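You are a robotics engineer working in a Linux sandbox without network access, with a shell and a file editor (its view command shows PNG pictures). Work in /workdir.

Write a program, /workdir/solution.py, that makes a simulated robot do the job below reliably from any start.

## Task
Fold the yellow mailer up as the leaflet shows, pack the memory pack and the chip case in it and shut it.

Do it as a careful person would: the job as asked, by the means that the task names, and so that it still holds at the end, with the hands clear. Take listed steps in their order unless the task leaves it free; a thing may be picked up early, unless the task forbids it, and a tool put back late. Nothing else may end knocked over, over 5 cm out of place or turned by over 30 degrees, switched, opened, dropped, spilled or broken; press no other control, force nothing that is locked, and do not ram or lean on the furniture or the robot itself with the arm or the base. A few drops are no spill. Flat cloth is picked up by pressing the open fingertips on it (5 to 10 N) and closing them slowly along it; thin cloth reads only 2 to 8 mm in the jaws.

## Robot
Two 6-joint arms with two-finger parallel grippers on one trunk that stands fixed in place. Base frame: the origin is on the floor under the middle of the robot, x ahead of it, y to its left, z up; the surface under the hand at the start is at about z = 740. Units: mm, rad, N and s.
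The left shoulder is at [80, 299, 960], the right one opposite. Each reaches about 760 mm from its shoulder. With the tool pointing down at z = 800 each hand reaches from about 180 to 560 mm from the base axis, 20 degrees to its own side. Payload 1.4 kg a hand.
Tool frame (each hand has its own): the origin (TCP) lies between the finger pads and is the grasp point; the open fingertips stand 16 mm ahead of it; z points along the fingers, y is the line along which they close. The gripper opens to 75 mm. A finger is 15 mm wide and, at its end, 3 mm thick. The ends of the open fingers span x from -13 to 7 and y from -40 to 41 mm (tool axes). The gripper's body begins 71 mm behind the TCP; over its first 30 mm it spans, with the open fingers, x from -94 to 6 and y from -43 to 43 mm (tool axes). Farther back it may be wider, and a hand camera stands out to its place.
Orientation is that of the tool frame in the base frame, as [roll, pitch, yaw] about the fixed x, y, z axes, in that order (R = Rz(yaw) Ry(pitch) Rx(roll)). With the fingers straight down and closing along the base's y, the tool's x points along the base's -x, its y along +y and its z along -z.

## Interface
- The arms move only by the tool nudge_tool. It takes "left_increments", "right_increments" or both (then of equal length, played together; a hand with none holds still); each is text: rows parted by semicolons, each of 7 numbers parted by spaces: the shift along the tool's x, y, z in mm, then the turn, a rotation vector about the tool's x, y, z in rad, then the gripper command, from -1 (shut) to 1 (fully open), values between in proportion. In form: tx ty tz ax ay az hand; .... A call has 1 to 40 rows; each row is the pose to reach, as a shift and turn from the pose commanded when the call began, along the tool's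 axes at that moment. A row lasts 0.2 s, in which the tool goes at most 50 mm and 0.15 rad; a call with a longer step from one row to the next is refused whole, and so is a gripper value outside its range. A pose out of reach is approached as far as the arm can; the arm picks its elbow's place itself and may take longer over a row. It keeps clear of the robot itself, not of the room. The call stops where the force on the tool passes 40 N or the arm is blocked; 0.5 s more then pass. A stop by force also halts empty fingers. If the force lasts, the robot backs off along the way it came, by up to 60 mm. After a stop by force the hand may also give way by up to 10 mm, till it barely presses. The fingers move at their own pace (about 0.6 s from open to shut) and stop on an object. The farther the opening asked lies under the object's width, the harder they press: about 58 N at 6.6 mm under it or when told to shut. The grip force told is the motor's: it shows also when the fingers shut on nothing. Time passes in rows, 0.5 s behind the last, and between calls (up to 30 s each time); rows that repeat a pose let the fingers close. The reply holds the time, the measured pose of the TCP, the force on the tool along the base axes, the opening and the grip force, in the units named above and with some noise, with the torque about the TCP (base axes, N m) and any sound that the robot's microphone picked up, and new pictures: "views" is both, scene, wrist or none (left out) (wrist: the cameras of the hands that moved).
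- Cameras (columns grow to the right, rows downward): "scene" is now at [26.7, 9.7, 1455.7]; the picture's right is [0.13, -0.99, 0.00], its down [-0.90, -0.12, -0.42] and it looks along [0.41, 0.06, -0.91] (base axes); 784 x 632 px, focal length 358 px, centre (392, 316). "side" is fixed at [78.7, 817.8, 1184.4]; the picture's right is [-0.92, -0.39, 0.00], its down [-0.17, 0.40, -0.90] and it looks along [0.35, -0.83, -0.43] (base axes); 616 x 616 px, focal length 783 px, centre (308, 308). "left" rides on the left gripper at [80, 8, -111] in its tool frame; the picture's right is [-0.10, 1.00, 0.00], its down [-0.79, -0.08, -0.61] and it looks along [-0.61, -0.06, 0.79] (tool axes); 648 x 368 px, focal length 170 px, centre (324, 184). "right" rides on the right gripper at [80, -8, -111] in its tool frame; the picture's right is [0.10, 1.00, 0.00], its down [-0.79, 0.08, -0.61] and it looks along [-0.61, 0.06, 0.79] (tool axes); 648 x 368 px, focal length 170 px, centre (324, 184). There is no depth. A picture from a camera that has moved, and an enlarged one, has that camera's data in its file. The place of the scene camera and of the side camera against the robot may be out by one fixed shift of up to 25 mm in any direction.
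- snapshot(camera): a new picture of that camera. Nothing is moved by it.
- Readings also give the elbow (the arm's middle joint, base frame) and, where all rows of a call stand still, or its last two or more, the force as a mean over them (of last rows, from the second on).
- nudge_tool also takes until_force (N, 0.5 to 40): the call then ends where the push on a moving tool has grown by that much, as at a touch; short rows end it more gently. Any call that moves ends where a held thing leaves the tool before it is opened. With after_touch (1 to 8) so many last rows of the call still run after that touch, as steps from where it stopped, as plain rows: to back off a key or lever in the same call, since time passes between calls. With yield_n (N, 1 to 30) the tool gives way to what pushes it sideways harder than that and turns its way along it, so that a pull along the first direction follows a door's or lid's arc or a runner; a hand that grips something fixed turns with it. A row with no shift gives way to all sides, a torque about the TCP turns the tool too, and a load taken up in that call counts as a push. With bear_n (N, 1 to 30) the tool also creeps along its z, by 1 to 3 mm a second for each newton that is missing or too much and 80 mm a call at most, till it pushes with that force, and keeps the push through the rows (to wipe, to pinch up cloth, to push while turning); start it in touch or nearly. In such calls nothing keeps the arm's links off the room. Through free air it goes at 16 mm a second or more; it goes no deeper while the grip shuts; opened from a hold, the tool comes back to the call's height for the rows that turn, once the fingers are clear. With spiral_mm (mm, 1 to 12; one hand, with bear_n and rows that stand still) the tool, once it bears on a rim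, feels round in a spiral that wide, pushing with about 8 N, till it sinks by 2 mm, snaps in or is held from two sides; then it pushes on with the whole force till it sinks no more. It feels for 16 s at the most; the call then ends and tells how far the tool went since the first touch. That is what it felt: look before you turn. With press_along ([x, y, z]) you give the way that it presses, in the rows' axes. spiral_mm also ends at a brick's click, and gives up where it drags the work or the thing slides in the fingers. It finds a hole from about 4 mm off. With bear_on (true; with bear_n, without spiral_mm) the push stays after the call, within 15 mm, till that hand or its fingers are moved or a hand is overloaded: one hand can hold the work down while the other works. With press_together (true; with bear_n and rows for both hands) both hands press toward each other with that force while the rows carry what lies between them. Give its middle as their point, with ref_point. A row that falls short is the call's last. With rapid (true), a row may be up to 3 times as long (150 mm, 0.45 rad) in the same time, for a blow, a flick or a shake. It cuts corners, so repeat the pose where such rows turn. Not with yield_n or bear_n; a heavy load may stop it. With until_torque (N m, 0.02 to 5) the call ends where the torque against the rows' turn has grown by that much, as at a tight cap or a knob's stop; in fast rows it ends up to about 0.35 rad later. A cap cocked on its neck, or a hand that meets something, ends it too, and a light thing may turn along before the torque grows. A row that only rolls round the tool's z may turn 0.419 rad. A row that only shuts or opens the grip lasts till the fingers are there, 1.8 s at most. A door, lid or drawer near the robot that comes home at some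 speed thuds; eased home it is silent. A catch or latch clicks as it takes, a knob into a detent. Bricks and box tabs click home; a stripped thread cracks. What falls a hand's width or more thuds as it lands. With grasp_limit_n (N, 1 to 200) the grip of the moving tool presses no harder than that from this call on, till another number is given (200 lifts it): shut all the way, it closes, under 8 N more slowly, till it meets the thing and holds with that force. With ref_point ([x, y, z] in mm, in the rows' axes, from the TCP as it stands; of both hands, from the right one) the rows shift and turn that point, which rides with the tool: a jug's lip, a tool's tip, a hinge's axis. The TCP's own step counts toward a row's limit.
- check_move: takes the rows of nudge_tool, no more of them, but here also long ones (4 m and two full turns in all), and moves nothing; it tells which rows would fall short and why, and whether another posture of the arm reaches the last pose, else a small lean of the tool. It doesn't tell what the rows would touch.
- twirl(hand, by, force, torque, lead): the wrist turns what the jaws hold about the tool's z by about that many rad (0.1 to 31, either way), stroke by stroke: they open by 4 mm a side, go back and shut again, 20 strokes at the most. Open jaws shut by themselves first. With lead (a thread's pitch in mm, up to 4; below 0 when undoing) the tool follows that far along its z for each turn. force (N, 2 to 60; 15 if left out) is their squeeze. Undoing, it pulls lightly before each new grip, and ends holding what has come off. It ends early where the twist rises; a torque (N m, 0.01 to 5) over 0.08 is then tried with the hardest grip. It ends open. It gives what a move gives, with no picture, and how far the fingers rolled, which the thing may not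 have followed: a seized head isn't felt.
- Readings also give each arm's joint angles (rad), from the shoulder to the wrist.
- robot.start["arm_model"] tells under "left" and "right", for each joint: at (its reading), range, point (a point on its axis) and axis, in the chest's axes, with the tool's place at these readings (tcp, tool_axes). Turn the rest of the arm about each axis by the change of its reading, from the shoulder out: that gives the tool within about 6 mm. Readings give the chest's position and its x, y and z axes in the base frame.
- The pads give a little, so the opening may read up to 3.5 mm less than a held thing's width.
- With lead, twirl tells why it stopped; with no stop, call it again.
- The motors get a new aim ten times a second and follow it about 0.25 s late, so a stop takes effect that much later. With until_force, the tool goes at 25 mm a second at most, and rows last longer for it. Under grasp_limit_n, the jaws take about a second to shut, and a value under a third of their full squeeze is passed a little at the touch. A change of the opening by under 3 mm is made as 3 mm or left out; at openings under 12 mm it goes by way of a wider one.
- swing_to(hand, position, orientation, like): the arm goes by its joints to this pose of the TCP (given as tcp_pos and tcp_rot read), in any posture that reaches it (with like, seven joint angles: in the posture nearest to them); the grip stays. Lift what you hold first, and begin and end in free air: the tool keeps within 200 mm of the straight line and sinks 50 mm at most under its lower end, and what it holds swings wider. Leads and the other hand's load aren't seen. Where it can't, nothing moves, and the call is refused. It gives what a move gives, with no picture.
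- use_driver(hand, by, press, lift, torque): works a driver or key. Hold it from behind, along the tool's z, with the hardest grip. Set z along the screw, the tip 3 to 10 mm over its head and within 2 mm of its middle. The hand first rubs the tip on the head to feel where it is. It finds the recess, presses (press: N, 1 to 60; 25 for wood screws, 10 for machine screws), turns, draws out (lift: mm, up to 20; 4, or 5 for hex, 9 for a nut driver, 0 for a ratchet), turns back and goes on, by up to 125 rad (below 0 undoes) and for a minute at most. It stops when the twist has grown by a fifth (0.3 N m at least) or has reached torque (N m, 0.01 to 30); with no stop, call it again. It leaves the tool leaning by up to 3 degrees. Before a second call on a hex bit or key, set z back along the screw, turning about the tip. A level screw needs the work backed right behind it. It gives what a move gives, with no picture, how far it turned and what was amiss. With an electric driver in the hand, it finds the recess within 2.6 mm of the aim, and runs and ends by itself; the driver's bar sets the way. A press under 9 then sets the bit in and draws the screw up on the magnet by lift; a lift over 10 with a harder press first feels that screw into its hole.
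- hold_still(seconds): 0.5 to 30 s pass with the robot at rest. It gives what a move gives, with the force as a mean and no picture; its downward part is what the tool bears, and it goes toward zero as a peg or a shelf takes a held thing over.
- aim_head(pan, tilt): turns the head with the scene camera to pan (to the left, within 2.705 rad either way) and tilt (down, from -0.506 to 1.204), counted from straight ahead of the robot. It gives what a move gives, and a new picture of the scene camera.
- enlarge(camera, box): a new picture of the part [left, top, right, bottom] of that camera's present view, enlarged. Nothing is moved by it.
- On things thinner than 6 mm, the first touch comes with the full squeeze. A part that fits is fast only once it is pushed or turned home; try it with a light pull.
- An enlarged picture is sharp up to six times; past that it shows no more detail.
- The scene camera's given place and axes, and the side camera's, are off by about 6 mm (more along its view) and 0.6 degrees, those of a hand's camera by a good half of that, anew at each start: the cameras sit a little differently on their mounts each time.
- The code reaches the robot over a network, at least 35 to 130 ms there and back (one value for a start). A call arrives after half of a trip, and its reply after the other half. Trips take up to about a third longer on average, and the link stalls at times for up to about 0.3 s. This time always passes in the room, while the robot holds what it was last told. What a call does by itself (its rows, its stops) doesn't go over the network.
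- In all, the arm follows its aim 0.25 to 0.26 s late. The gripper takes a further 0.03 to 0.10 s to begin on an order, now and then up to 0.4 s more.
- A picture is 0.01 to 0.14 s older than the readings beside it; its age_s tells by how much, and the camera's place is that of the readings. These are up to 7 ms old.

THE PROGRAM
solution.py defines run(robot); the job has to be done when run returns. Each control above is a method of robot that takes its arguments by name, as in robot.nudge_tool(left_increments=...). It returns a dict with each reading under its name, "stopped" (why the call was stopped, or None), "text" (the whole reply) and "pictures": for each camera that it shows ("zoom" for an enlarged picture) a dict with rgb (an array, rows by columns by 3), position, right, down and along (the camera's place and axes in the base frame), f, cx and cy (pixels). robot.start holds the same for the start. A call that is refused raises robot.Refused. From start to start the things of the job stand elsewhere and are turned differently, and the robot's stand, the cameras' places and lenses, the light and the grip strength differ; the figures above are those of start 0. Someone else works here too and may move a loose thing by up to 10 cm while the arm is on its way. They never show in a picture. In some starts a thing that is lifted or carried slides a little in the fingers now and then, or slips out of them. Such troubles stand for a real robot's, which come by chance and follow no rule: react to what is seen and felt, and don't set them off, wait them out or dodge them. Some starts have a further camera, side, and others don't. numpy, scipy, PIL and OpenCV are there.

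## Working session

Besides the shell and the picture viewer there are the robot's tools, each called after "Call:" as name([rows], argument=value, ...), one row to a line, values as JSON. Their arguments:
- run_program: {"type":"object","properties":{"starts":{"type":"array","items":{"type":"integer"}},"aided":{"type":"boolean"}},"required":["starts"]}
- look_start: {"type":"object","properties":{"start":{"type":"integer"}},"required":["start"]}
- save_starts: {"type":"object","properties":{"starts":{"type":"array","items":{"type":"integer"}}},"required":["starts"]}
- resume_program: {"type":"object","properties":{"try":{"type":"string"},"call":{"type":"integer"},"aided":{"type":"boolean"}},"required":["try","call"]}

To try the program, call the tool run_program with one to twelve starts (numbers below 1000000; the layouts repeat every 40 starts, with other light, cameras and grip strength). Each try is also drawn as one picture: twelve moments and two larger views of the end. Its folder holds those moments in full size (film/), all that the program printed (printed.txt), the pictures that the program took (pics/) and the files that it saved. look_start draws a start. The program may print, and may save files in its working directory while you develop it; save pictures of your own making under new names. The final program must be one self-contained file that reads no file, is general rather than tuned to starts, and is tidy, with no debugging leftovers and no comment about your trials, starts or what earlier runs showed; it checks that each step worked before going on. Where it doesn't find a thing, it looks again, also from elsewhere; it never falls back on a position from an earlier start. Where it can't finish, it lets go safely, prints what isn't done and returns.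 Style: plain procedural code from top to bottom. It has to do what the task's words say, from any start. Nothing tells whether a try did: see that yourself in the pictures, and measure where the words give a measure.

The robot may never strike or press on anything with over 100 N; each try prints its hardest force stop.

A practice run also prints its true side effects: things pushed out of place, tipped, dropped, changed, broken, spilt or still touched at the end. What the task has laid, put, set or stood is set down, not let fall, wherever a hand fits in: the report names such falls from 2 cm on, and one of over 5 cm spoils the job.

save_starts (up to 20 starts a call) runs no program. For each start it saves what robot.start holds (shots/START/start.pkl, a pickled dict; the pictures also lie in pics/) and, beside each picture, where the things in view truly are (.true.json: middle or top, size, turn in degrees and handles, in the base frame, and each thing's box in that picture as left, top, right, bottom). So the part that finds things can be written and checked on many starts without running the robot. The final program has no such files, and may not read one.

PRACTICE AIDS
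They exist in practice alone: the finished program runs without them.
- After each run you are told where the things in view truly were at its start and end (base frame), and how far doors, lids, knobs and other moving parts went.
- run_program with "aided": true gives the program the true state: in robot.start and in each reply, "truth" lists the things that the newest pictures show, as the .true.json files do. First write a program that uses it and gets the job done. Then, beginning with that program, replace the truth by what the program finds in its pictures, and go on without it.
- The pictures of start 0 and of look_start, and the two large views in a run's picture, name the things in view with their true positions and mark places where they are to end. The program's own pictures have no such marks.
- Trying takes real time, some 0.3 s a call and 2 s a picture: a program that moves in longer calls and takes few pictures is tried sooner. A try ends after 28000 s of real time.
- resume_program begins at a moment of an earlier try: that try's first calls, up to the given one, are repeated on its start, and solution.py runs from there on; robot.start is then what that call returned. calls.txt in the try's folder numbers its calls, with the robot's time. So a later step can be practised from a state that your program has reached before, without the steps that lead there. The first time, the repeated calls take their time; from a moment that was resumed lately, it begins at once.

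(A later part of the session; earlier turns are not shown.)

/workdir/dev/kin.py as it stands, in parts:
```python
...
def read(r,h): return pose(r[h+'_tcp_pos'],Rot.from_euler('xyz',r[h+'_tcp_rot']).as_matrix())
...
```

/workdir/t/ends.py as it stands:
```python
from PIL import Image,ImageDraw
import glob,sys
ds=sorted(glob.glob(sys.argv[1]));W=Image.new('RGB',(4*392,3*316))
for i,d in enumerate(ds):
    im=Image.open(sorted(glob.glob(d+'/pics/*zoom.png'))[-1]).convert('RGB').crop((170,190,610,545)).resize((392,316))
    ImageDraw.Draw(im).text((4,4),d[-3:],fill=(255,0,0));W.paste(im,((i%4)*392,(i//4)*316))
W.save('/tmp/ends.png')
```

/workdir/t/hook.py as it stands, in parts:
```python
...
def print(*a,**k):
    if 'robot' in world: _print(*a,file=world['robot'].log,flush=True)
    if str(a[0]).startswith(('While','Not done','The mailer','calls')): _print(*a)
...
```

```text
truly, at the start (base frame, mm): yellow mailer middle [376.0, 72.0, 741.0], turned -61.0 degrees; memory pack middle [333.0, 352.0, 748.0], turned -134.0 degrees; yellow mailer inside top [379.0, 74.0, 743.0], turned -61.0 degrees; chip case middle [390.0, -272.0, 748.0], turned 21.0 degrees; yellow mailer front wall middle [306.0, 32.0, 741.0], turned to 0.0 degrees (shut 90.0, open 0.0); yellow mailer right front ear middle [361.0, -63.0, 741.0], turned to -0.0 degrees (shut 90.0, open 0.0); yellow mailer left front ear middle [253.0, 129.0, 741.0], turned to -0.0 degrees (shut 90.0, open 0.0); yellow mailer right outer wall middle [435.0, -33.0, 741.0], turned to -0.0 degrees (shut 90.0, open 0.0); yellow mailer left outer wall middle [317.0, 177.0, 741.0], turned to -0.0 degrees (shut 90.0, open 0.0); yellow mailer left wall top middle [301.0, 206.0, 741.0], turned to -0.0 degrees (shut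 90.0, open 0.0); yellow mailer left inner wall middle [285.0, 234.0, 741.0], turned to -0.0 degrees (shut 90.0, open 0.0); yellow mailer right wall top middle [451.0, -61.0, 741.0], turned to -0.0 degrees (shut 90.0, open 0.0); yellow mailer left back ear middle [391.0, 207.0, 741.0], turned to 0.0 degrees (shut 90.0, open 0.0); yellow mailer right inner wall middle [467.0, -89.0, 741.0], turned to -0.0 degrees (shut 90.0, open 0.0); yellow mailer back wall middle [447.0, 112.0, 741.0], turned to -0.0 degrees (shut 90.0, open 0.0); yellow mailer right back ear middle [499.0, 15.0, 741.0], turned to 0.0 degrees (shut 90.0, open 0.0)
truly, at the end (base frame, mm): yellow mailer middle [386.0, 4.0, 741.0], turned -91.0 degrees; memory pack middle [396.0, 1.0, 751.0], turned 86.0 degrees; yellow mailer inside top [390.0, 4.0, 743.0], turned -91.0 degrees; chip case middle [390.0, 3.0, 767.0], turned -2.0 degrees; yellow mailer right wall top middle [384.0, -83.0, 800.0], turned to 91.7 degrees (shut 90.0, open 0.0); yellow mailer right front ear middle [355.0, -83.0, 770.0], turned to 89.4 degrees (shut 90.0, open 0.0); yellow mailer left wall top middle [387.0, 92.0, 800.0], turned to 91.9 degrees (shut 90.0, open 0.0); yellow mailer left front ear middle [358.0, 93.0, 770.0], turned to 89.4 degrees (shut 90.0, open 0.0); yellow mailer right outer wall middle [384.0, -87.0, 771.0], turned to 89.5 degrees (shut 90.0, open 0.0); yellow mailer left outer wall middle [388.0, 95.0, 771.0], turned to 89.5 degrees (shut 90.0, open 0.0); yellow mailer right inner wall middle [384.0, -79.0, 772.0], turned to 87.6 degrees (shut 90.0, open 0.0); yellow mailer right lid wing middle [385.0, -75.0, 777.0], turned to 89.8 degrees (shut 90.0, open 0.0); yellow mailer left inner wall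 middle [387.0, 88.0, 772.0], turned to 87.4 degrees (shut 90.0, open 0.0); yellow mailer left lid wing middle [389.0, 84.0, 777.0], turned to 89.0 degrees (shut 90.0, open 0.0); yellow mailer right back ear middle [412.0, -84.0, 769.0], turned to 89.5 degrees (shut 90.0, open 0.0); yellow mailer left back ear middle [416.0, 91.0, 769.0], turned to 89.5 degrees (shut 90.0, open 0.0)
truly, parts that move: yellow mailer front wall turns from 90 (shut) to 0 (open) degrees: 0 at the start, -3.6 to 146.5 on the way, 89.3 at the end; yellow mailer right front ear turns from 90 (shut) to 0 (open) degrees: -0 at the start, -22 to 158 on the way, 89.4 at the end; yellow mailer left front ear turns from 90 (shut) to 0 (open) degrees: -0 at the start, -22 to 160.7 on the way, 89.4 at the end; yellow mailer right outer wall turns from 90 (shut) to 0 (open) degrees: -0 at the start, -0.2 to 90.4 on the way, 89.5 at the end; yellow mailer left outer wall turns from 90 (shut) to 0 (open) degrees: -0 at the start, -0.1 to 90.5 on the way, 89.5 at the end; yellow mailer left wall top turns from 90 (shut) to 0 (open) degrees: -0 at the start, -0 to 93 on the way, 91.9 at the end; yellow mailer left inner wall turns from 90 (shut) to 0 (open) degrees: -0 at the start, -0 to 111.2 on the way, 87.4 at the end; yellow mailer right wall top turns from 90 (shut) to 0 (open) degrees: -0 at the start, -0.7 to 92.6 on the way, 91.7 at the end
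The mailer is folded, packed and shut.

start 259: the program ran to its end; ended at 1099 s after 491 calls; force stops 0; side effects: none; picture: runs/135_start259/film.png
truly, at the start (base frame, mm): yellow mailer middle [461.0, -6.0, 741.0], turned -136.0 degrees; memory pack middle [377.0, 345.0, 748.0], turned 116.0 degrees; yellow mailer inside top [464.0, -9.0, 743.0], turned -136.0 degrees; chip case middle [467.0, -308.0, 748.0], turned 4.0 degrees; yellow mailer right inner wall middle [329.0, -136.0, 741.0], turned to -0.0 degrees (shut 90.0, open 0.0); yellow mailer right wall top middle [351.0, -113.0, 741.0], turned to -0.0 degrees (shut 90.0, open 0.0); yellow mailer right outer wall middle [375.0, -90.0, 741.0], turned to -0.0 degrees (shut 90.0, open 0.0); yellow mailer right front ear middle [327.0, -26.0, 741.0], turned to -0.0 degrees (shut 90.0, open 0.0); yellow mailer right back ear middle [438.0, -140.0, 741.0], turned to 0.0 degrees (shut 90.0, open 0.0); yellow mailer front wall middle [404.0, 52.0, 741.0], turned to 0.0 degrees (shut 90.0, open 0.0); yellow mailer right lid wing middle [501.0, -191.0, 741.0], turned to 0.0 degrees (shut 90.0, open 0.0); yellow mailer back wall middle [518.0, -64.0, 741.0], turned to -0.0 degrees (shut 90.0, open 0.0); yellow mailer left front ear middle [484.0, 128.0, 741.0], turned to -0.0 degrees (shut 90.0, open 0.0); yellow mailer lid middle [573.0, -120.0, 741.0], turned to -0.0 degrees (shut 90.0, open 0.0); yellow mailer left outer wall middle [547.0, 79.0, 741.0], turned to -0.0 degrees (shut 90.0, open 0.0); yellow mailer left wall top middle [570.0, 102.0, 741.0], turned to -0.0 degrees (shut 90.0, open 0.0)
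truly, at the end (base frame, mm): yellow mailer middle [386.0, 4.0, 741.0], turned -90.0 degrees; memory pack middle [395.0, 1.0, 751.0], turned 89.0 degrees; yellow mailer inside top [390.0, 4.0, 743.0], turned -90.0 degrees; chip case middle [395.0, 2.0, 767.0], turned 0.0 degrees; yellow mailer left wall top middle [387.0, 91.0, 800.0], turned to 92.5 degrees (shut 90.0, open 0.0); yellow mailer left front ear middle [357.0, 91.0, 770.0], turned to 89.5 degrees (shut 90.0, open 0.0); yellow mailer right wall top middle [385.0, -84.0, 800.0], turned to 92.8 degrees (shut 90.0, open 0.0); yellow mailer right front ear middle [356.0, -84.0, 770.0], turned to 89.4 degrees (shut 90.0, open 0.0); yellow mailer left outer wall middle [387.0, 95.0, 771.0], turned to 89.5 degrees (shut 90.0, open 0.0); yellow mailer left inner wall middle [387.0, 87.0, 772.0], turned to 86.8 degrees (shut 90.0, open 0.0); yellow mailer right outer wall middle [385.0, -87.0, 771.0], turned to 89.5 degrees (shut 90.0, open 0.0); yellow mailer left lid wing middle [388.0, 83.0, 777.0], turned to 91.5 degrees (shut 90.0, open 0.0); yellow mailer right inner wall middle [385.0, -80.0, 771.0], turned to 86.5 degrees (shut 90.0, open 0.0); yellow mailer right lid wing middle [387.0, -76.0, 777.0], turned to 88.9 degrees (shut 90.0, open 0.0); yellow mailer left back ear middle [415.0, 91.0, 769.0], turned to 89.5 degrees (shut 90.0, open 0.0); yellow mailer right back ear middle [414.0, -84.0, 769.0], turned to 89.5 degrees (shut 90.0, open 0.0)
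truly, parts that move: yellow mailer right inner wall turns from 90 (shut) to 0 (open) degrees: -0 at the start, -0 to 111.7 on the way, 86.5 at the end; yellow mailer right wall top turns from 90 (shut) to 0 (open) degrees: -0 at the start, -0.6 to 93.6 on the way, 92.8 at the end; yellow mailer right outer wall turns from 90 (shut) to 0 (open) degrees: -0 at the start, -0.1 to 90.4 on the way, 89.5 at the end; yellow mailer right front ear turns from 90 (shut) to 0 (open) degrees: -0 at the start, -18 to 155.8 on the way, 89.4 at the end; yellow mailer right back ear turns from 90 (shut) to 0 (open) degrees: 0 at the start, -36.6 to 157.7 on the way, 89.5 at the end; yellow mailer front wall turns from 90 (shut) to 0 (open) degrees: 0 at the start, -4 to 144.8 on the way, 89.3 at the end; yellow mailer right lid wing turns from 90 (shut) to 0 (open) degrees: 0 at the start, 0 to 146.4 on the way, 88.9 at the end; yellow mailer back wall turns from 90 (shut) to 0 (open) degrees: -0 at the start, -0.1 to 150.8 on the way, 91.2 at the end
The mailer is folded, packed and shut.

start 233: the program ran to its end; ended at 1091 s after 502 calls; force stops 0; side effects: none; picture: runs/135_start233/film.png
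truly, at the start (base frame, mm): yellow mailer middle [363.0, -30.0, 741.0], turned -109.0 degrees; memory pack middle [406.0, 349.0, 748.0], turned -95.0 degrees; yellow mailer inside top [367.0, -32.0, 743.0], turned -109.0 degrees; chip case middle [316.0, -295.0, 748.0], turned 4.0 degrees; yellow mailer right outer wall middle [325.0, -144.0, 741.0], turned to -0.0 degrees (shut 90.0, open 0.0); yellow mailer right wall top middle [314.0, -176.0, 741.0], turned to -0.0 degrees (shut 90.0, open 0.0); yellow mailer right front ear middle [253.0, -109.0, 741.0], turned to -0.0 degrees (shut 90.0, open 0.0); yellow mailer right inner wall middle [304.0, -206.0, 741.0], turned to -0.0 degrees (shut 90.0, open 0.0); yellow mailer right back ear middle [403.0, -160.0, 741.0], turned to 0.0 degrees (shut 90.0, open 0.0); yellow mailer left front ear middle [323.0, 99.0, 741.0], turned to -0.0 degrees (shut 90.0, open 0.0); yellow mailer left outer wall middle [402.0, 84.0, 741.0], turned to -0.0 degrees (shut 90.0, open 0.0); yellow mailer front wall middle [287.0, -4.0, 741.0], turned to 0.0 degrees (shut 90.0, open 0.0); yellow mailer left wall top middle [413.0, 115.0, 741.0], turned to -0.0 degrees (shut 90.0, open 0.0); yellow mailer left inner wall middle [423.0, 145.0, 741.0], turned to -0.0 degrees (shut 90.0, open 0.0); yellow mailer back wall middle [440.0, -56.0, 741.0], turned to -0.0 degrees (shut 90.0, open 0.0); yellow mailer right lid wing middle [483.0, -178.0, 741.0], turned to 0.0 degrees (shut 90.0, open 0.0)
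truly, at the end (base frame, mm): yellow mailer middle [384.0, 0.0, 741.0], turned -92.0 degrees; memory pack middle [392.0, 0.0, 751.0], turned 87.0 degrees; yellow mailer inside top [388.0, 0.0, 743.0], turned -92.0 degrees; chip case middle [394.0, 3.0, 767.0], turned -1.0 degrees; yellow mailer left wall top middle [387.0, 88.0, 800.0], turned to 92.7 degrees (shut 90.0, open 0.0); yellow mailer left front ear middle [357.0, 89.0, 770.0], turned to 89.4 degrees (shut 90.0, open 0.0); yellow mailer right wall top middle [381.0, -87.0, 800.0], turned to 92.1 degrees (shut 90.0, open 0.0); yellow mailer left outer wall middle [387.0, 91.0, 771.0], turned to 89.5 degrees (shut 90.0, open 0.0); yellow mailer right front ear middle [352.0, -86.0, 770.0], turned to 89.4 degrees (shut 90.0, open 0.0); yellow mailer left inner wall middle [387.0, 84.0, 772.0], turned to 86.6 degrees (shut 90.0, open 0.0); yellow mailer left lid wing middle [388.0, 80.0, 777.0], turned to 89.0 degrees (shut 90.0, open 0.0); yellow mailer right outer wall middle [381.0, -91.0, 771.0], turned to 89.5 degrees (shut 90.0, open 0.0); yellow mailer right inner wall middle [382.0, -84.0, 772.0], turned to 87.2 degrees (shut 90.0, open 0.0); yellow mailer right lid wing middle [383.0, -79.0, 777.0], turned to 89.7 degrees (shut 90.0, open 0.0); yellow mailer left back ear middle [415.0, 87.0, 769.0], turned to 89.5 degrees (shut 90.0, open 0.0); yellow mailer right back ear middle [410.0, -88.0, 769.0], turned to 89.5 degrees (shut 90.0, open 0.0)
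truly, parts that move: yellow mailer right outer wall turns from 90 (shut) to 0 (open) degrees: -0 at the start, -0.1 to 90.4 on the way, 89.5 at the end; yellow mailer right wall top turns from 90 (shut) to 0 (open) degrees: -0 at the start, -0.2 to 93.4 on the way, 92.1 at the end; yellow mailer right front ear turns from 90 (shut) to 0 (open) degrees: -0 at the start, -22.1 to 156.3 on the way, 89.4 at the end; yellow mailer right inner wall turns from 90 (shut) to 0 (open) degrees: -0 at the start, -0 to 110.3 on the way, 87.2 at the end; yellow mailer right back ear turns from 90 (shut) to 0 (open) degrees: 0 at the start, -32.9 to 160.9 on the way, 89.5 at the end; yellow mailer left front ear turns from 90 (shut) to 0 (open) degrees: -0 at the start, -22.1 to 157.9 on the way, 89.4 at the end; yellow mailer left outer wall turns from 90 (shut) to 0 (open) degrees: -0 at the start, -0.1 to 90.5 on the way, 89.5 at the end; yellow mailer front wall turns from 90 (shut) to 0 (open) degrees: 0 at the start, -4.2 to 146.5 on the way, 89.3 at the end
The mailer is folded, packed and shut.

start 235: the program ran to its end; ended at 1227 s after 561 calls; force stops 0; side effects: none; picture: runs/135_start235/film.png
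truly, at the start (base frame, mm): yellow mailer middle [319.0, 119.0, 741.0], turned 2.0 degrees; memory pack middle [313.0, 421.0, 748.0], turned -164.0 degrees; yellow mailer inside top [319.0, 123.0, 743.0], turned 2.0 degrees; chip case middle [383.0, -228.0, 748.0], turned 6.0 degrees; yellow mailer lid middle [315.0, 280.0, 741.0], turned to -0.0 degrees (shut 90.0, open 0.0); yellow mailer back wall middle [317.0, 201.0, 741.0], turned to -0.0 degrees (shut 90.0, open 0.0); yellow mailer right lid wing middle [416.0, 283.0, 741.0], turned to 0.0 degrees (shut 90.0, open 0.0); yellow mailer left front ear middle [212.0, 37.0, 741.0], turned to -0.0 degrees (shut 90.0, open 0.0); yellow mailer front wall middle [322.0, 39.0, 741.0], turned to 0.0 degrees (shut 90.0, open 0.0); yellow mailer right back ear middle [427.0, 202.0, 741.0], turned to 0.0 degrees (shut 90.0, open 0.0); yellow mailer tuck flap middle [313.0, 356.0, 741.0], turned to -0.0 degrees (shut 90.0, open 0.0); yellow mailer left lid wing middle [214.0, 277.0, 741.0], turned to 0.0 degrees (shut 90.0, open 0.0); yellow mailer left outer wall middle [199.0, 116.0, 741.0], turned to -0.0 degrees (shut 90.0, open 0.0); yellow mailer left back ear middle [207.0, 196.0, 741.0], turned to 0.0 degrees (shut 90.0, open 0.0); yellow mailer right outer wall middle [440.0, 123.0, 741.0], turned to -0.0 degrees (shut 90.0, open 0.0); yellow mailer left wall top middle [166.0, 115.0, 741.0], turned to -0.0 degrees (shut 90.0, open 0.0)
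truly, at the end (base frame, mm): yellow mailer middle [399.0, 13.0, 741.0], turned -86.0 degrees; memory pack middle [408.0, 12.0, 751.0], turned 92.0 degrees; yellow mailer inside top [403.0, 13.0, 743.0], turned -86.0 degrees; chip case middle [407.0, 14.0, 767.0], turned 5.0 degrees; yellow mailer left wall top middle [392.0, 100.0, 800.0], turned to 91.2 degrees (shut 90.0, open 0.0); yellow mailer left front ear middle [363.0, 98.0, 770.0], turned to 89.4 degrees (shut 90.0, open 0.0); yellow mailer left outer wall middle [392.0, 104.0, 771.0], turned to 89.5 degrees (shut 90.0, open 0.0); yellow mailer right front ear middle [376.0, -77.0, 770.0], turned to 89.4 degrees (shut 90.0, open 0.0); yellow mailer left inner wall middle [393.0, 97.0, 772.0], turned to 88.1 degrees (shut 90.0, open 0.0); yellow mailer right wall top middle [405.0, -74.0, 800.0], turned to 93.9 degrees (shut 90.0, open 0.0); yellow mailer left lid wing middle [394.0, 93.0, 777.0], turned to 89.0 degrees (shut 90.0, open 0.0); yellow mailer left back ear middle [421.0, 102.0, 769.0], turned to 89.5 degrees (shut 90.0, open 0.0); yellow mailer right outer wall middle [406.0, -78.0, 771.0], turned to 89.5 degrees (shut 90.0, open 0.0); yellow mailer right inner wall middle [405.0, -71.0, 771.0], turned to 85.4 degrees (shut 90.0, open 0.0); yellow mailer right lid wing middle [406.0, -67.0, 777.0], turned to 89.0 degrees (shut 90.0, open 0.0); yellow mailer right back ear middle [434.0, -72.0, 769.0], turned to 89.5 degrees (shut 90.0, open 0.0)
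truly, parts that move: yellow mailer lid turns from 90 (shut) to 0 (open) degrees: -0 at the start, -5 to 91.5 on the way, 91.5 at the end; yellow mailer back wall turns from 90 (shut) to 0 (open) degrees: -0 at the start, -0.1 to 150.5 on the way, 91.2 at the end; yellow mailer right lid wing turns from 90 (shut) to 0 (open) degrees: 0 at the start, 0 to 149.8 on the way, 89 at the end; yellow mailer left front ear turns from 90 (shut) to 0 (open) degrees: -0 at the start, -24.4 to 159.3 on the way, 89.4 at the end; yellow mailer front wall turns from 90 (shut) to 0 (open) degrees: 0 at the start, -5.1 to 147.4 on the way, 89.3 at the end; yellow mailer right back ear turns from 90 (shut) to 0 (open) degrees: 0 at the start, -35.2 to 157.8 on the way, 89.5 at the end; yellow mailer tuck flap turns from 90 (shut) to 0 (open) degrees: -0 at the start, -0.2 to 115.3 on the way, 88 at the end; yellow mailer left lid wing turns from 90 (shut) to 0 (open) degrees: 0 at the start, 0 to 147.8 on the way, 89 at the end
The mailer is folded, packed and shut.

start 237: the program ran to its end; ended at 1140 s after 520 calls; force stops 1, the hardest at 40 N; side effects: none; picture: runs/135_start237/film.png
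truly, at the start (base frame, mm): yellow mailer middle [312.0, -5.0, 741.0], turned -109.0 degrees; memory pack middle [439.0, 298.0, 748.0], turned 53.0 degrees; yellow mailer inside top [316.0, -6.0, 743.0], turned -109.0 degrees; chip case middle [354.0, -336.0, 748.0], turned -24.0 degrees; yellow mailer right back ear middle [351.0, -135.0, 741.0], turned to 0.0 degrees (shut 90.0, open 0.0); yellow mailer right outer wall middle [272.0, -119.0, 741.0], turned to -0.0 degrees (shut 90.0, open 0.0); yellow mailer left outer wall middle [352.0, 109.0, 741.0], turned to -0.0 degrees (shut 90.0, open 0.0); yellow mailer right wall top middle [261.0, -150.0, 741.0], turned to -0.0 degrees (shut 90.0, open 0.0); yellow mailer left front ear middle [273.0, 125.0, 741.0], turned to -0.0 degrees (shut 90.0, open 0.0); yellow mailer left wall top middle [363.0, 140.0, 741.0], turned to -0.0 degrees (shut 90.0, open 0.0); yellow mailer right inner wall middle [251.0, -180.0, 741.0], turned to -0.0 degrees (shut 90.0, open 0.0); yellow mailer left inner wall middle [373.0, 170.0, 741.0], turned to -0.0 degrees (shut 90.0, open 0.0); yellow mailer front wall middle [236.0, 22.0, 741.0], turned to 0.0 degrees (shut 90.0, open 0.0); yellow mailer left back ear middle [423.0, 72.0, 741.0], turned to 0.0 degrees (shut 90.0, open 0.0); yellow mailer back wall middle [389.0, -32.0, 741.0], turned to -0.0 degrees (shut 90.0, open 0.0); yellow mailer right lid wing middle [430.0, -154.0, 741.0], turned to 0.0 degrees (shut 90.0, open 0.0)
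truly, at the end (base frame, mm): yellow mailer middle [384.0, -7.0, 741.0], turned -89.0 degrees; memory pack middle [397.0, -6.0, 751.0], turned -90.0 degrees; yellow mailer inside top [388.0, -7.0, 743.0], turned -89.0 degrees; chip case middle [390.0, -6.0, 767.0], turned 2.0 degrees; yellow mailer right wall top middle [385.0, -95.0, 800.0], turned to 91.4 degrees (shut 90.0, open 0.0); yellow mailer right front ear middle [355.0, -95.0, 770.0], turned to 89.4 degrees (shut 90.0, open 0.0); yellow mailer left wall top middle [383.0, 80.0, 800.0], turned to 93.7 degrees (shut 90.0, open 0.0); yellow mailer left front ear middle [354.0, 80.0, 770.0], turned to 89.4 degrees (shut 90.0, open 0.0); yellow mailer right outer wall middle [385.0, -98.0, 771.0], turned to 89.5 degrees (shut 90.0, open 0.0); yellow mailer left outer wall middle [383.0, 84.0, 771.0], turned to 89.5 degrees (shut 90.0, open 0.0); yellow mailer right inner wall middle [385.0, -91.0, 772.0], turned to 87.9 degrees (shut 90.0, open 0.0); yellow mailer right lid wing middle [386.0, -87.0, 777.0], turned to 89.0 degrees (shut 90.0, open 0.0); yellow mailer left inner wall middle [383.0, 77.0, 771.0], turned to 85.6 degrees (shut 90.0, open 0.0); yellow mailer left lid wing middle [384.0, 73.0, 777.0], turned to 89.0 degrees (shut 90.0, open 0.0); yellow mailer right back ear middle [413.0, -95.0, 769.0], turned to 89.5 degrees (shut 90.0, open 0.0); yellow mailer left back ear middle [412.0, 81.0, 769.0], turned to 89.5 degrees (shut 90.0, open 0.0)
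truly, parts that move: yellow mailer right back ear turns from 90 (shut) to 0 (open) degrees: 0 at the start, -35.7 to 157.9 on the way, 89.5 at the end; yellow mailer right outer wall turns from 90 (shut) to 0 (open) degrees: -0 at the start, -0.1 to 90.4 on the way, 89.5 at the end; yellow mailer left outer wall turns from 90 (shut) to 0 (open) degrees: -0 at the start, -0.1 to 90.4 on the way, 89.5 at the end; yellow mailer right wall top turns from 90 (shut) to 0 (open) degrees: -0 at the start, -0.1 to 92.1 on the way, 91.4 at the end; yellow mailer left front ear turns from 90 (shut) to 0 (open) degrees: -0 at the start, -18.7 to 158 on the way, 89.4 at the end; yellow mailer left wall top turns from 90 (shut) to 0 (open) degrees: -0 at the start, -0.3 to 95 on the way, 93.7 at the end; yellow mailer right inner wall turns from 90 (shut) to 0 (open) degrees: -0 at the start, -0 to 111.6 on the way, 87.9 at the end; yellow mailer left inner wall turns from 90 (shut) to 0 (open) degrees: -0 at the start, -0 to 111.6 on the way, 85.6 at the end
While trying to pack the chip case: the arms were stopped (stopped in row 4 (right hand): the force on the tool passed its limit at 40 N (the readings are from after the stop); the commanded pose is now the measured one).
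The mailer is folded, packed and shut.

start 238: the program ran to its end; ended at 1110 s after 494 calls; force stops 0; side effects: none; picture: runs/135_start238/film.png
truly, at the start (base frame, mm): yellow mailer middle [509.0, 21.0, 741.0], turned -127.0 degrees; memory pack middle [450.0, 403.0, 748.0], turned 27.0 degrees; yellow mailer inside top [513.0, 19.0, 743.0], turned -127.0 degrees; chip case middle [537.0, -248.0, 748.0], turned -22.0 degrees; yellow mailer right inner wall middle [399.0, -128.0, 741.0], turned to -0.0 degrees (shut 90.0, open 0.0); yellow mailer right front ear middle [380.0, -20.0, 741.0], turned to -0.0 degrees (shut 90.0, open 0.0); yellow mailer right wall top middle [418.0, -102.0, 741.0], turned to -0.0 degrees (shut 90.0, open 0.0); yellow mailer right outer wall middle [438.0, -76.0, 741.0], turned to -0.0 degrees (shut 90.0, open 0.0); yellow mailer right back ear middle [508.0, -115.0, 741.0], turned to 0.0 degrees (shut 90.0, open 0.0); yellow mailer front wall middle [445.0, 69.0, 741.0], turned to 0.0 degrees (shut 90.0, open 0.0); yellow mailer back wall middle [575.0, -27.0, 741.0], turned to -0.0 degrees (shut 90.0, open 0.0); yellow mailer right lid wing middle [578.0, -156.0, 741.0], turned to 0.0 degrees (shut 90.0, open 0.0); yellow mailer left front ear middle [511.0, 157.0, 741.0], turned to -0.0 degrees (shut 90.0, open 0.0); yellow mailer lid middle [638.0, -75.0, 741.0], turned to -0.0 degrees (shut 90.0, open 0.0); yellow mailer left outer wall middle [581.0, 118.0, 741.0], turned to -0.0 degrees (shut 90.0, open 0.0); yellow mailer left back ear middle [639.0, 62.0, 741.0], turned to 0.0 degrees (shut 90.0, open 0.0)
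truly, at the end (base frame, mm): yellow mailer middle [382.0, 11.0, 741.0], turned -90.0 degrees; memory pack middle [390.0, 9.0, 751.0], turned -92.0 degrees; yellow mailer inside top [386.0, 11.0, 743.0], turned -90.0 degrees; chip case middle [387.0, 10.0, 767.0], turned 0.0 degrees; yellow mailer left wall top middle [382.0, 99.0, 800.0], turned to 93.5 degrees (shut 90.0, open 0.0); yellow mailer right wall top middle [381.0, -77.0, 800.0], turned to 93.4 degrees (shut 90.0, open 0.0); yellow mailer left front ear middle [352.0, 99.0, 770.0], turned to 89.4 degrees (shut 90.0, open 0.0); yellow mailer right front ear middle [352.0, -76.0, 770.0], turned to 89.4 degrees (shut 90.0, open 0.0); yellow mailer left outer wall middle [382.0, 102.0, 771.0], turned to 89.5 degrees (shut 90.0, open 0.0); yellow mailer right outer wall middle [381.0, -80.0, 771.0], turned to 89.5 degrees (shut 90.0, open 0.0); yellow mailer left inner wall middle [382.0, 95.0, 771.0], turned to 85.8 degrees (shut 90.0, open 0.0); yellow mailer left lid wing middle [383.0, 91.0, 777.0], turned to 89.0 degrees (shut 90.0, open 0.0); yellow mailer right inner wall middle [381.0, -73.0, 771.0], turned to 85.9 degrees (shut 90.0, open 0.0); yellow mailer right lid wing middle [383.0, -69.0, 777.0], turned to 89.0 degrees (shut 90.0, open 0.0); yellow mailer left back ear middle [410.0, 99.0, 769.0], turned to 89.5 degrees (shut 90.0, open 0.0); yellow mailer right back ear middle [410.0, -76.0, 769.0], turned to 89.5 degrees (shut 90.0, open 0.0)
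truly, parts that move: yellow mailer right inner wall turns from 90 (shut) to 0 (open) degrees: -0 at the start, -0 to 110.1 on the way, 85.9 at the end; yellow mailer right front ear turns from 90 (shut) to 0 (open) degrees: -0 at the start, -22.8 to 155.6 on the way, 89.4 at the end; yellow mailer right wall top turns from 90 (shut) to 0 (open) degrees: -0 at the start, -0.7 to 94 on the way, 93.4 at the end; yellow mailer right outer wall turns from 90 (shut) to 0 (open) degrees: -0 at the start, -0.1 to 90.4 on the way, 89.5 at the end; yellow mailer right back ear turns from 90 (shut) to 0 (open) degrees: 0 at the start, -33.7 to 158.5 on the way, 89.5 at the end; yellow mailer front wall turns from 90 (shut) to 0 (open) degrees: 0 at the start, -4.2 to 146.8 on the way, 89.3 at the end; yellow mailer back wall turns from 90 (shut) to 0 (open) degrees: -0 at the start, -0 to 150.1 on the way, 91.2 at the end; yellow mailer right lid wing turns from 90 (shut) to 0 (open) degrees: 0 at the start, 0 to 151.1 on the way, 89 at the end
The mailer is folded, packed and shut.

start 239: the program ran to its end; ended at 1121 s after 497 calls; force stops 0; side effects: none; picture: runs/135_start239/film.png
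truly, at the start (base frame, mm): yellow mailer middle [494.0, 147.0, 741.0], turned -81.0 degrees; memory pack middle [452.0, 458.0, 748.0], turned 111.0 degrees; yellow mailer inside top [498.0, 148.0, 743.0], turned -81.0 degrees; chip case middle [470.0, -182.0, 748.0], turned 14.0 degrees; yellow mailer left front ear middle [399.0, 244.0, 741.0], turned to -0.0 degrees (shut 90.0, open 0.0); yellow mailer front wall middle [414.0, 135.0, 741.0], turned to 0.0 degrees (shut 90.0, open 0.0); yellow mailer left outer wall middle [476.0, 267.0, 741.0], turned to -0.0 degrees (shut 90.0, open 0.0); yellow mailer left wall top middle [471.0, 299.0, 741.0], turned to -0.0 degrees (shut 90.0, open 0.0); yellow mailer left inner wall middle [466.0, 331.0, 741.0], turned to -0.0 degrees (shut 90.0, open 0.0); yellow mailer right front ear middle [432.0, 27.0, 741.0], turned to -0.0 degrees (shut 90.0, open 0.0); yellow mailer left back ear middle [556.0, 268.0, 741.0], turned to 0.0 degrees (shut 90.0, open 0.0); yellow mailer back wall middle [574.0, 160.0, 741.0], turned to -0.0 degrees (shut 90.0, open 0.0); yellow mailer right outer wall middle [512.0, 28.0, 741.0], turned to -0.0 degrees (shut 90.0, open 0.0); yellow mailer right wall top middle [517.0, -4.0, 741.0], turned to -0.0 degrees (shut 90.0, open 0.0); yellow mailer left lid wing middle [637.0, 272.0, 741.0], turned to 0.0 degrees (shut 90.0, open 0.0); yellow mailer right back ear middle [589.0, 51.0, 741.0], turned to 0.0 degrees (shut 90.0, open 0.0)
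truly, at the end (base frame, mm): yellow mailer middle [388.0, 7.0, 741.0], turned -90.0 degrees; memory pack middle [396.0, 9.0, 751.0], turned -92.0 degrees; yellow mailer inside top [392.0, 7.0, 743.0], turned -90.0 degrees; chip case middle [395.0, 5.0, 767.0], turned 0.0 degrees; yellow mailer left wall top middle [388.0, 95.0, 800.0], turned to 91.4 degrees (shut 90.0, open 0.0); yellow mailer left front ear middle [358.0, 95.0, 770.0], turned to 89.4 degrees (shut 90.0, open 0.0); yellow mailer right wall top middle [388.0, -81.0, 800.0], turned to 91.2 degrees (shut 90.0, open 0.0); yellow mailer right front ear middle [358.0, -81.0, 770.0], turned to 89.4 degrees (shut 90.0, open 0.0); yellow mailer left outer wall middle [388.0, 98.0, 771.0], turned to 89.5 degrees (shut 90.0, open 0.0); yellow mailer left inner wall middle [388.0, 91.0, 772.0], turned to 87.9 degrees (shut 90.0, open 0.0); yellow mailer right outer wall middle [388.0, -84.0, 771.0], turned to 89.5 degrees (shut 90.0, open 0.0); yellow mailer left lid wing middle [389.0, 86.0, 777.0], turned to 90.5 degrees (shut 90.0, open 0.0); yellow mailer right inner wall middle [388.0, -77.0, 772.0], turned to 88.1 degrees (shut 90.0, open 0.0); yellow mailer right lid wing middle [389.0, -73.0, 777.0], turned to 90.2 degrees (shut 90.0, open 0.0); yellow mailer left back ear middle [416.0, 95.0, 769.0], turned to 89.5 degrees (shut 90.0, open 0.0); yellow mailer right back ear middle [416.0, -81.0, 769.0], turned to 89.5 degrees (shut 90.0, open 0.0)
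truly, parts that move: yellow mailer left front ear turns from 90 (shut) to 0 (open) degrees: -0 at the start, -24.7 to 156.1 on the way, 89.4 at the end; yellow mailer front wall turns from 90 (shut) to 0 (open) degrees: 0 at the start, -4.3 to 147.5 on the way, 89.3 at the end; yellow mailer left outer wall turns from 90 (shut) to 0 (open) degrees: -0 at the start, -0.2 to 90.4 on the way, 89.5 at the end; yellow mailer left wall top turns from 90 (shut) to 0 (open) degrees: -0 at the start, -0.1 to 92.2 on the way, 91.4 at the end; yellow mailer left inner wall turns from 90 (shut) to 0 (open) degrees: -0 at the start, -0 to 111.4 on the way, 87.9 at the end; yellow mailer right front ear turns from 90 (shut) to 0 (open) degrees: -0 at the start, -24.7 to 154.9 on the way, 89.4 at the end; yellow mailer left back ear turns from 90 (shut) to 0 (open) degrees: 0 at the start, -35.1 to 157.2 on the way, 89.5 at the end; yellow mailer back wall turns from 90 (shut) to 0 (open) degrees: -0 at the start, -0.1 to 150.4 on the way, 91.2 at the end
The mailer is folded, packed and shut.
```

```bash
cd /workdir
python3 t/ends.py 'runs/135_*'; grep -n -E "enlarge|snapshot|swing_to" runs/135_start237/calls.txt | tail -42 | awk '{printf "%s | ", $0; if (NR%5==0) print ""}'; echo; ls runs/135_start237/pics/*.png | tail -22 | xargs -n1 basename | tr '\n' ' '; sed -n '/^def pick_up/,/^def in_the_way/p' src/f_steps.py | head -70; diff solution.py dev/final_v4.py && echo same
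```

```text
255:255 596.5 s swing_to | 256:256 597.3 s swing_to | 290:290 671.8 s enlarge | 291:291 676.7 s swing_to | 292:292 677.4 s swing_to | 
302:302 695.2 s enlarge | 303:303 700.5 s swing_to | 304:304 701.3 s swing_to | 333:333 762.7 s enlarge | 334:334 768.7 s swing_to | 
335:335 769.5 s swing_to | 345:345 787.4 s enlarge | 346:346 793.9 s swing_to | 347:347 794.6 s swing_to | 348:348 794.7 s enlarge | 
351:351 798.7 s snapshot | 372:372 835.7 s enlarge | 373:373 841.6 s enlarge | 374:374 842.7 s swing_to | 375:375 843.5 s swing_to | 
376:376 843.6 s enlarge | 379:379 848.0 s snapshot | 392:392 864.4 s enlarge | 393:393 870.1 s enlarge | 394:394 871.2 s swing_to | 
395:395 871.9 s swing_to | 396:396 872.0 s enlarge | 399:399 876.4 s snapshot | 417:417 905.2 s enlarge | 418:418 910.7 s enlarge | 
419:419 911.8 s swing_to | 420:420 912.6 s swing_to | 444:444 968.3 s enlarge | 445:445 974.8 s swing_to | 446:446 975.6 s swing_to | 
472:472 1033.5 s enlarge | 473:473 1039.8 s swing_to | 474:474 1040.6 s swing_to | 489:489 1073.8 s enlarge | 490:490 1079.6 s swing_to | 
491:491 1080.4 s swing_to | 520:520 1139.8 s enlarge | 
288_zoom.png 298_zoom.png 336_zoom.png 349_zoom.png 382_zoom.png 394_zoom.png 398_zoom.png 401_left.png 422_zoom.png 424_zoom.png 427_zoom.png 430_right.png 443_zoom.png 444_zoom.png 447_zoom.png 450_right.png 469_zoom.png 470_zoom.png 497_zoom.png 527_zoom.png 544_zoom.png 576_zoom.png def pick_up(name, where, leans):
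    """Take an item by its sides and lift it a little; gives the grasp."""
    item = ITEMS[name]
    hand = item["hand"]
    for _ in range(4):
        choice = best_grasp(item, where, leans)
        if choice is None:
            raise Trouble("the %s lies out of reach" % name)
        frame, grasp = choice
        swing({hand: raised(frame @ grasp, 70, OPEN)})
        go(hand, [raised(frame @ grasp, 35, OPEN)])
        where = see_item_from(hand, name, 60)
        if where is not None and np.linalg.norm(where[:3, 3] - frame[:3, 3]) < 15:
            break
        leave(hand, (0, 0, 35))
        where = find_item(name)
    else:
        raise Trouble("the %s does not lie still" % name)
    T = nearest_turn(where, frame) @ grasp
    go(hand, [raised(T, 20, OPEN)])
    settle(hand)
    go(hand, [raised(T, 0, OPEN)], 40)
    grip(hand, 0, force=30)
    go(hand, [raised(T, 28, 0)], 60)
    check_hold(name)
    return grasp


def nearest_turn(where, like):
    """Of an item's two frames, the one that is turned most like another."""
    return where if where[:3, 0] @ like[:3, 0] > 0 else where @ twist([0, 0, 0, 0, 0, np.pi])


def check_hold(name):
    item = ITEMS[name]
    if abs(arms[item["hand"]]["gap"] - item["size"][1] + 1.5) > 5:
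        raise Trouble("the %s is not in the hand" % name)


def set_down(name, T):
    hand = ITEMS[name]["hand"]
    settle(hand)
    go(hand, [raised(T, 7, 0)], 40)
    go(hand, [raised(T, 0, 0), Stance(T, np.r_[-1.5 * UP, 0, 0, 0], 0)], 20)
    go(hand, [raised(T, 0, 0)])
    grip(hand, ITEMS[name]["size"][1] + 8)


def in_the_way(name, where, margin=0):
same
```

View /tmp/ends.png

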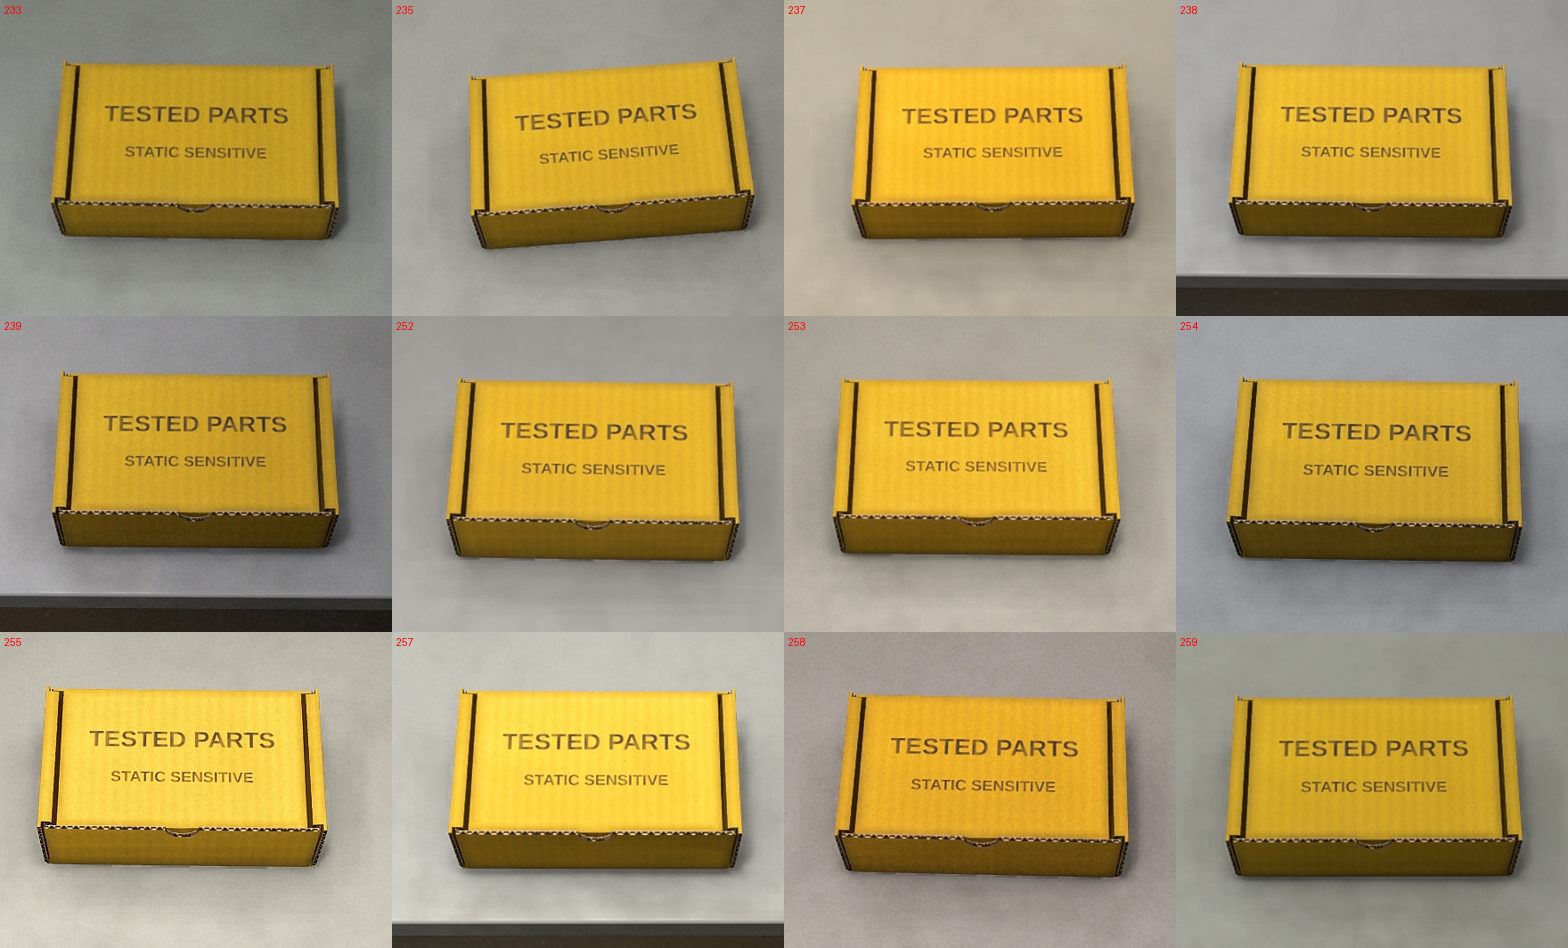

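```bash
cd /workdir && cmp solution.py dev/final_v4.py && echo "identical to tested build" && python3 -c "import ast;ast.parse(open('solution.py').read());print('parses')" && wc -l solution.py && grep -nE "truth|open\(|pickle|imwrite|imread|\.save\(|np\.load" solution.py; grep -nE "^(import|from) " solution.py
```

```text
identical to tested build
parses
1697 solution.py
8:import re
9:from collections import namedtuple
10:from itertools import product
12:import cv2
13:import numpy as np
14:from scipy.ndimage import map_coordinates
15:from scipy.optimize import least_squares
16:from scipy.spatial.transform import Rotation
```

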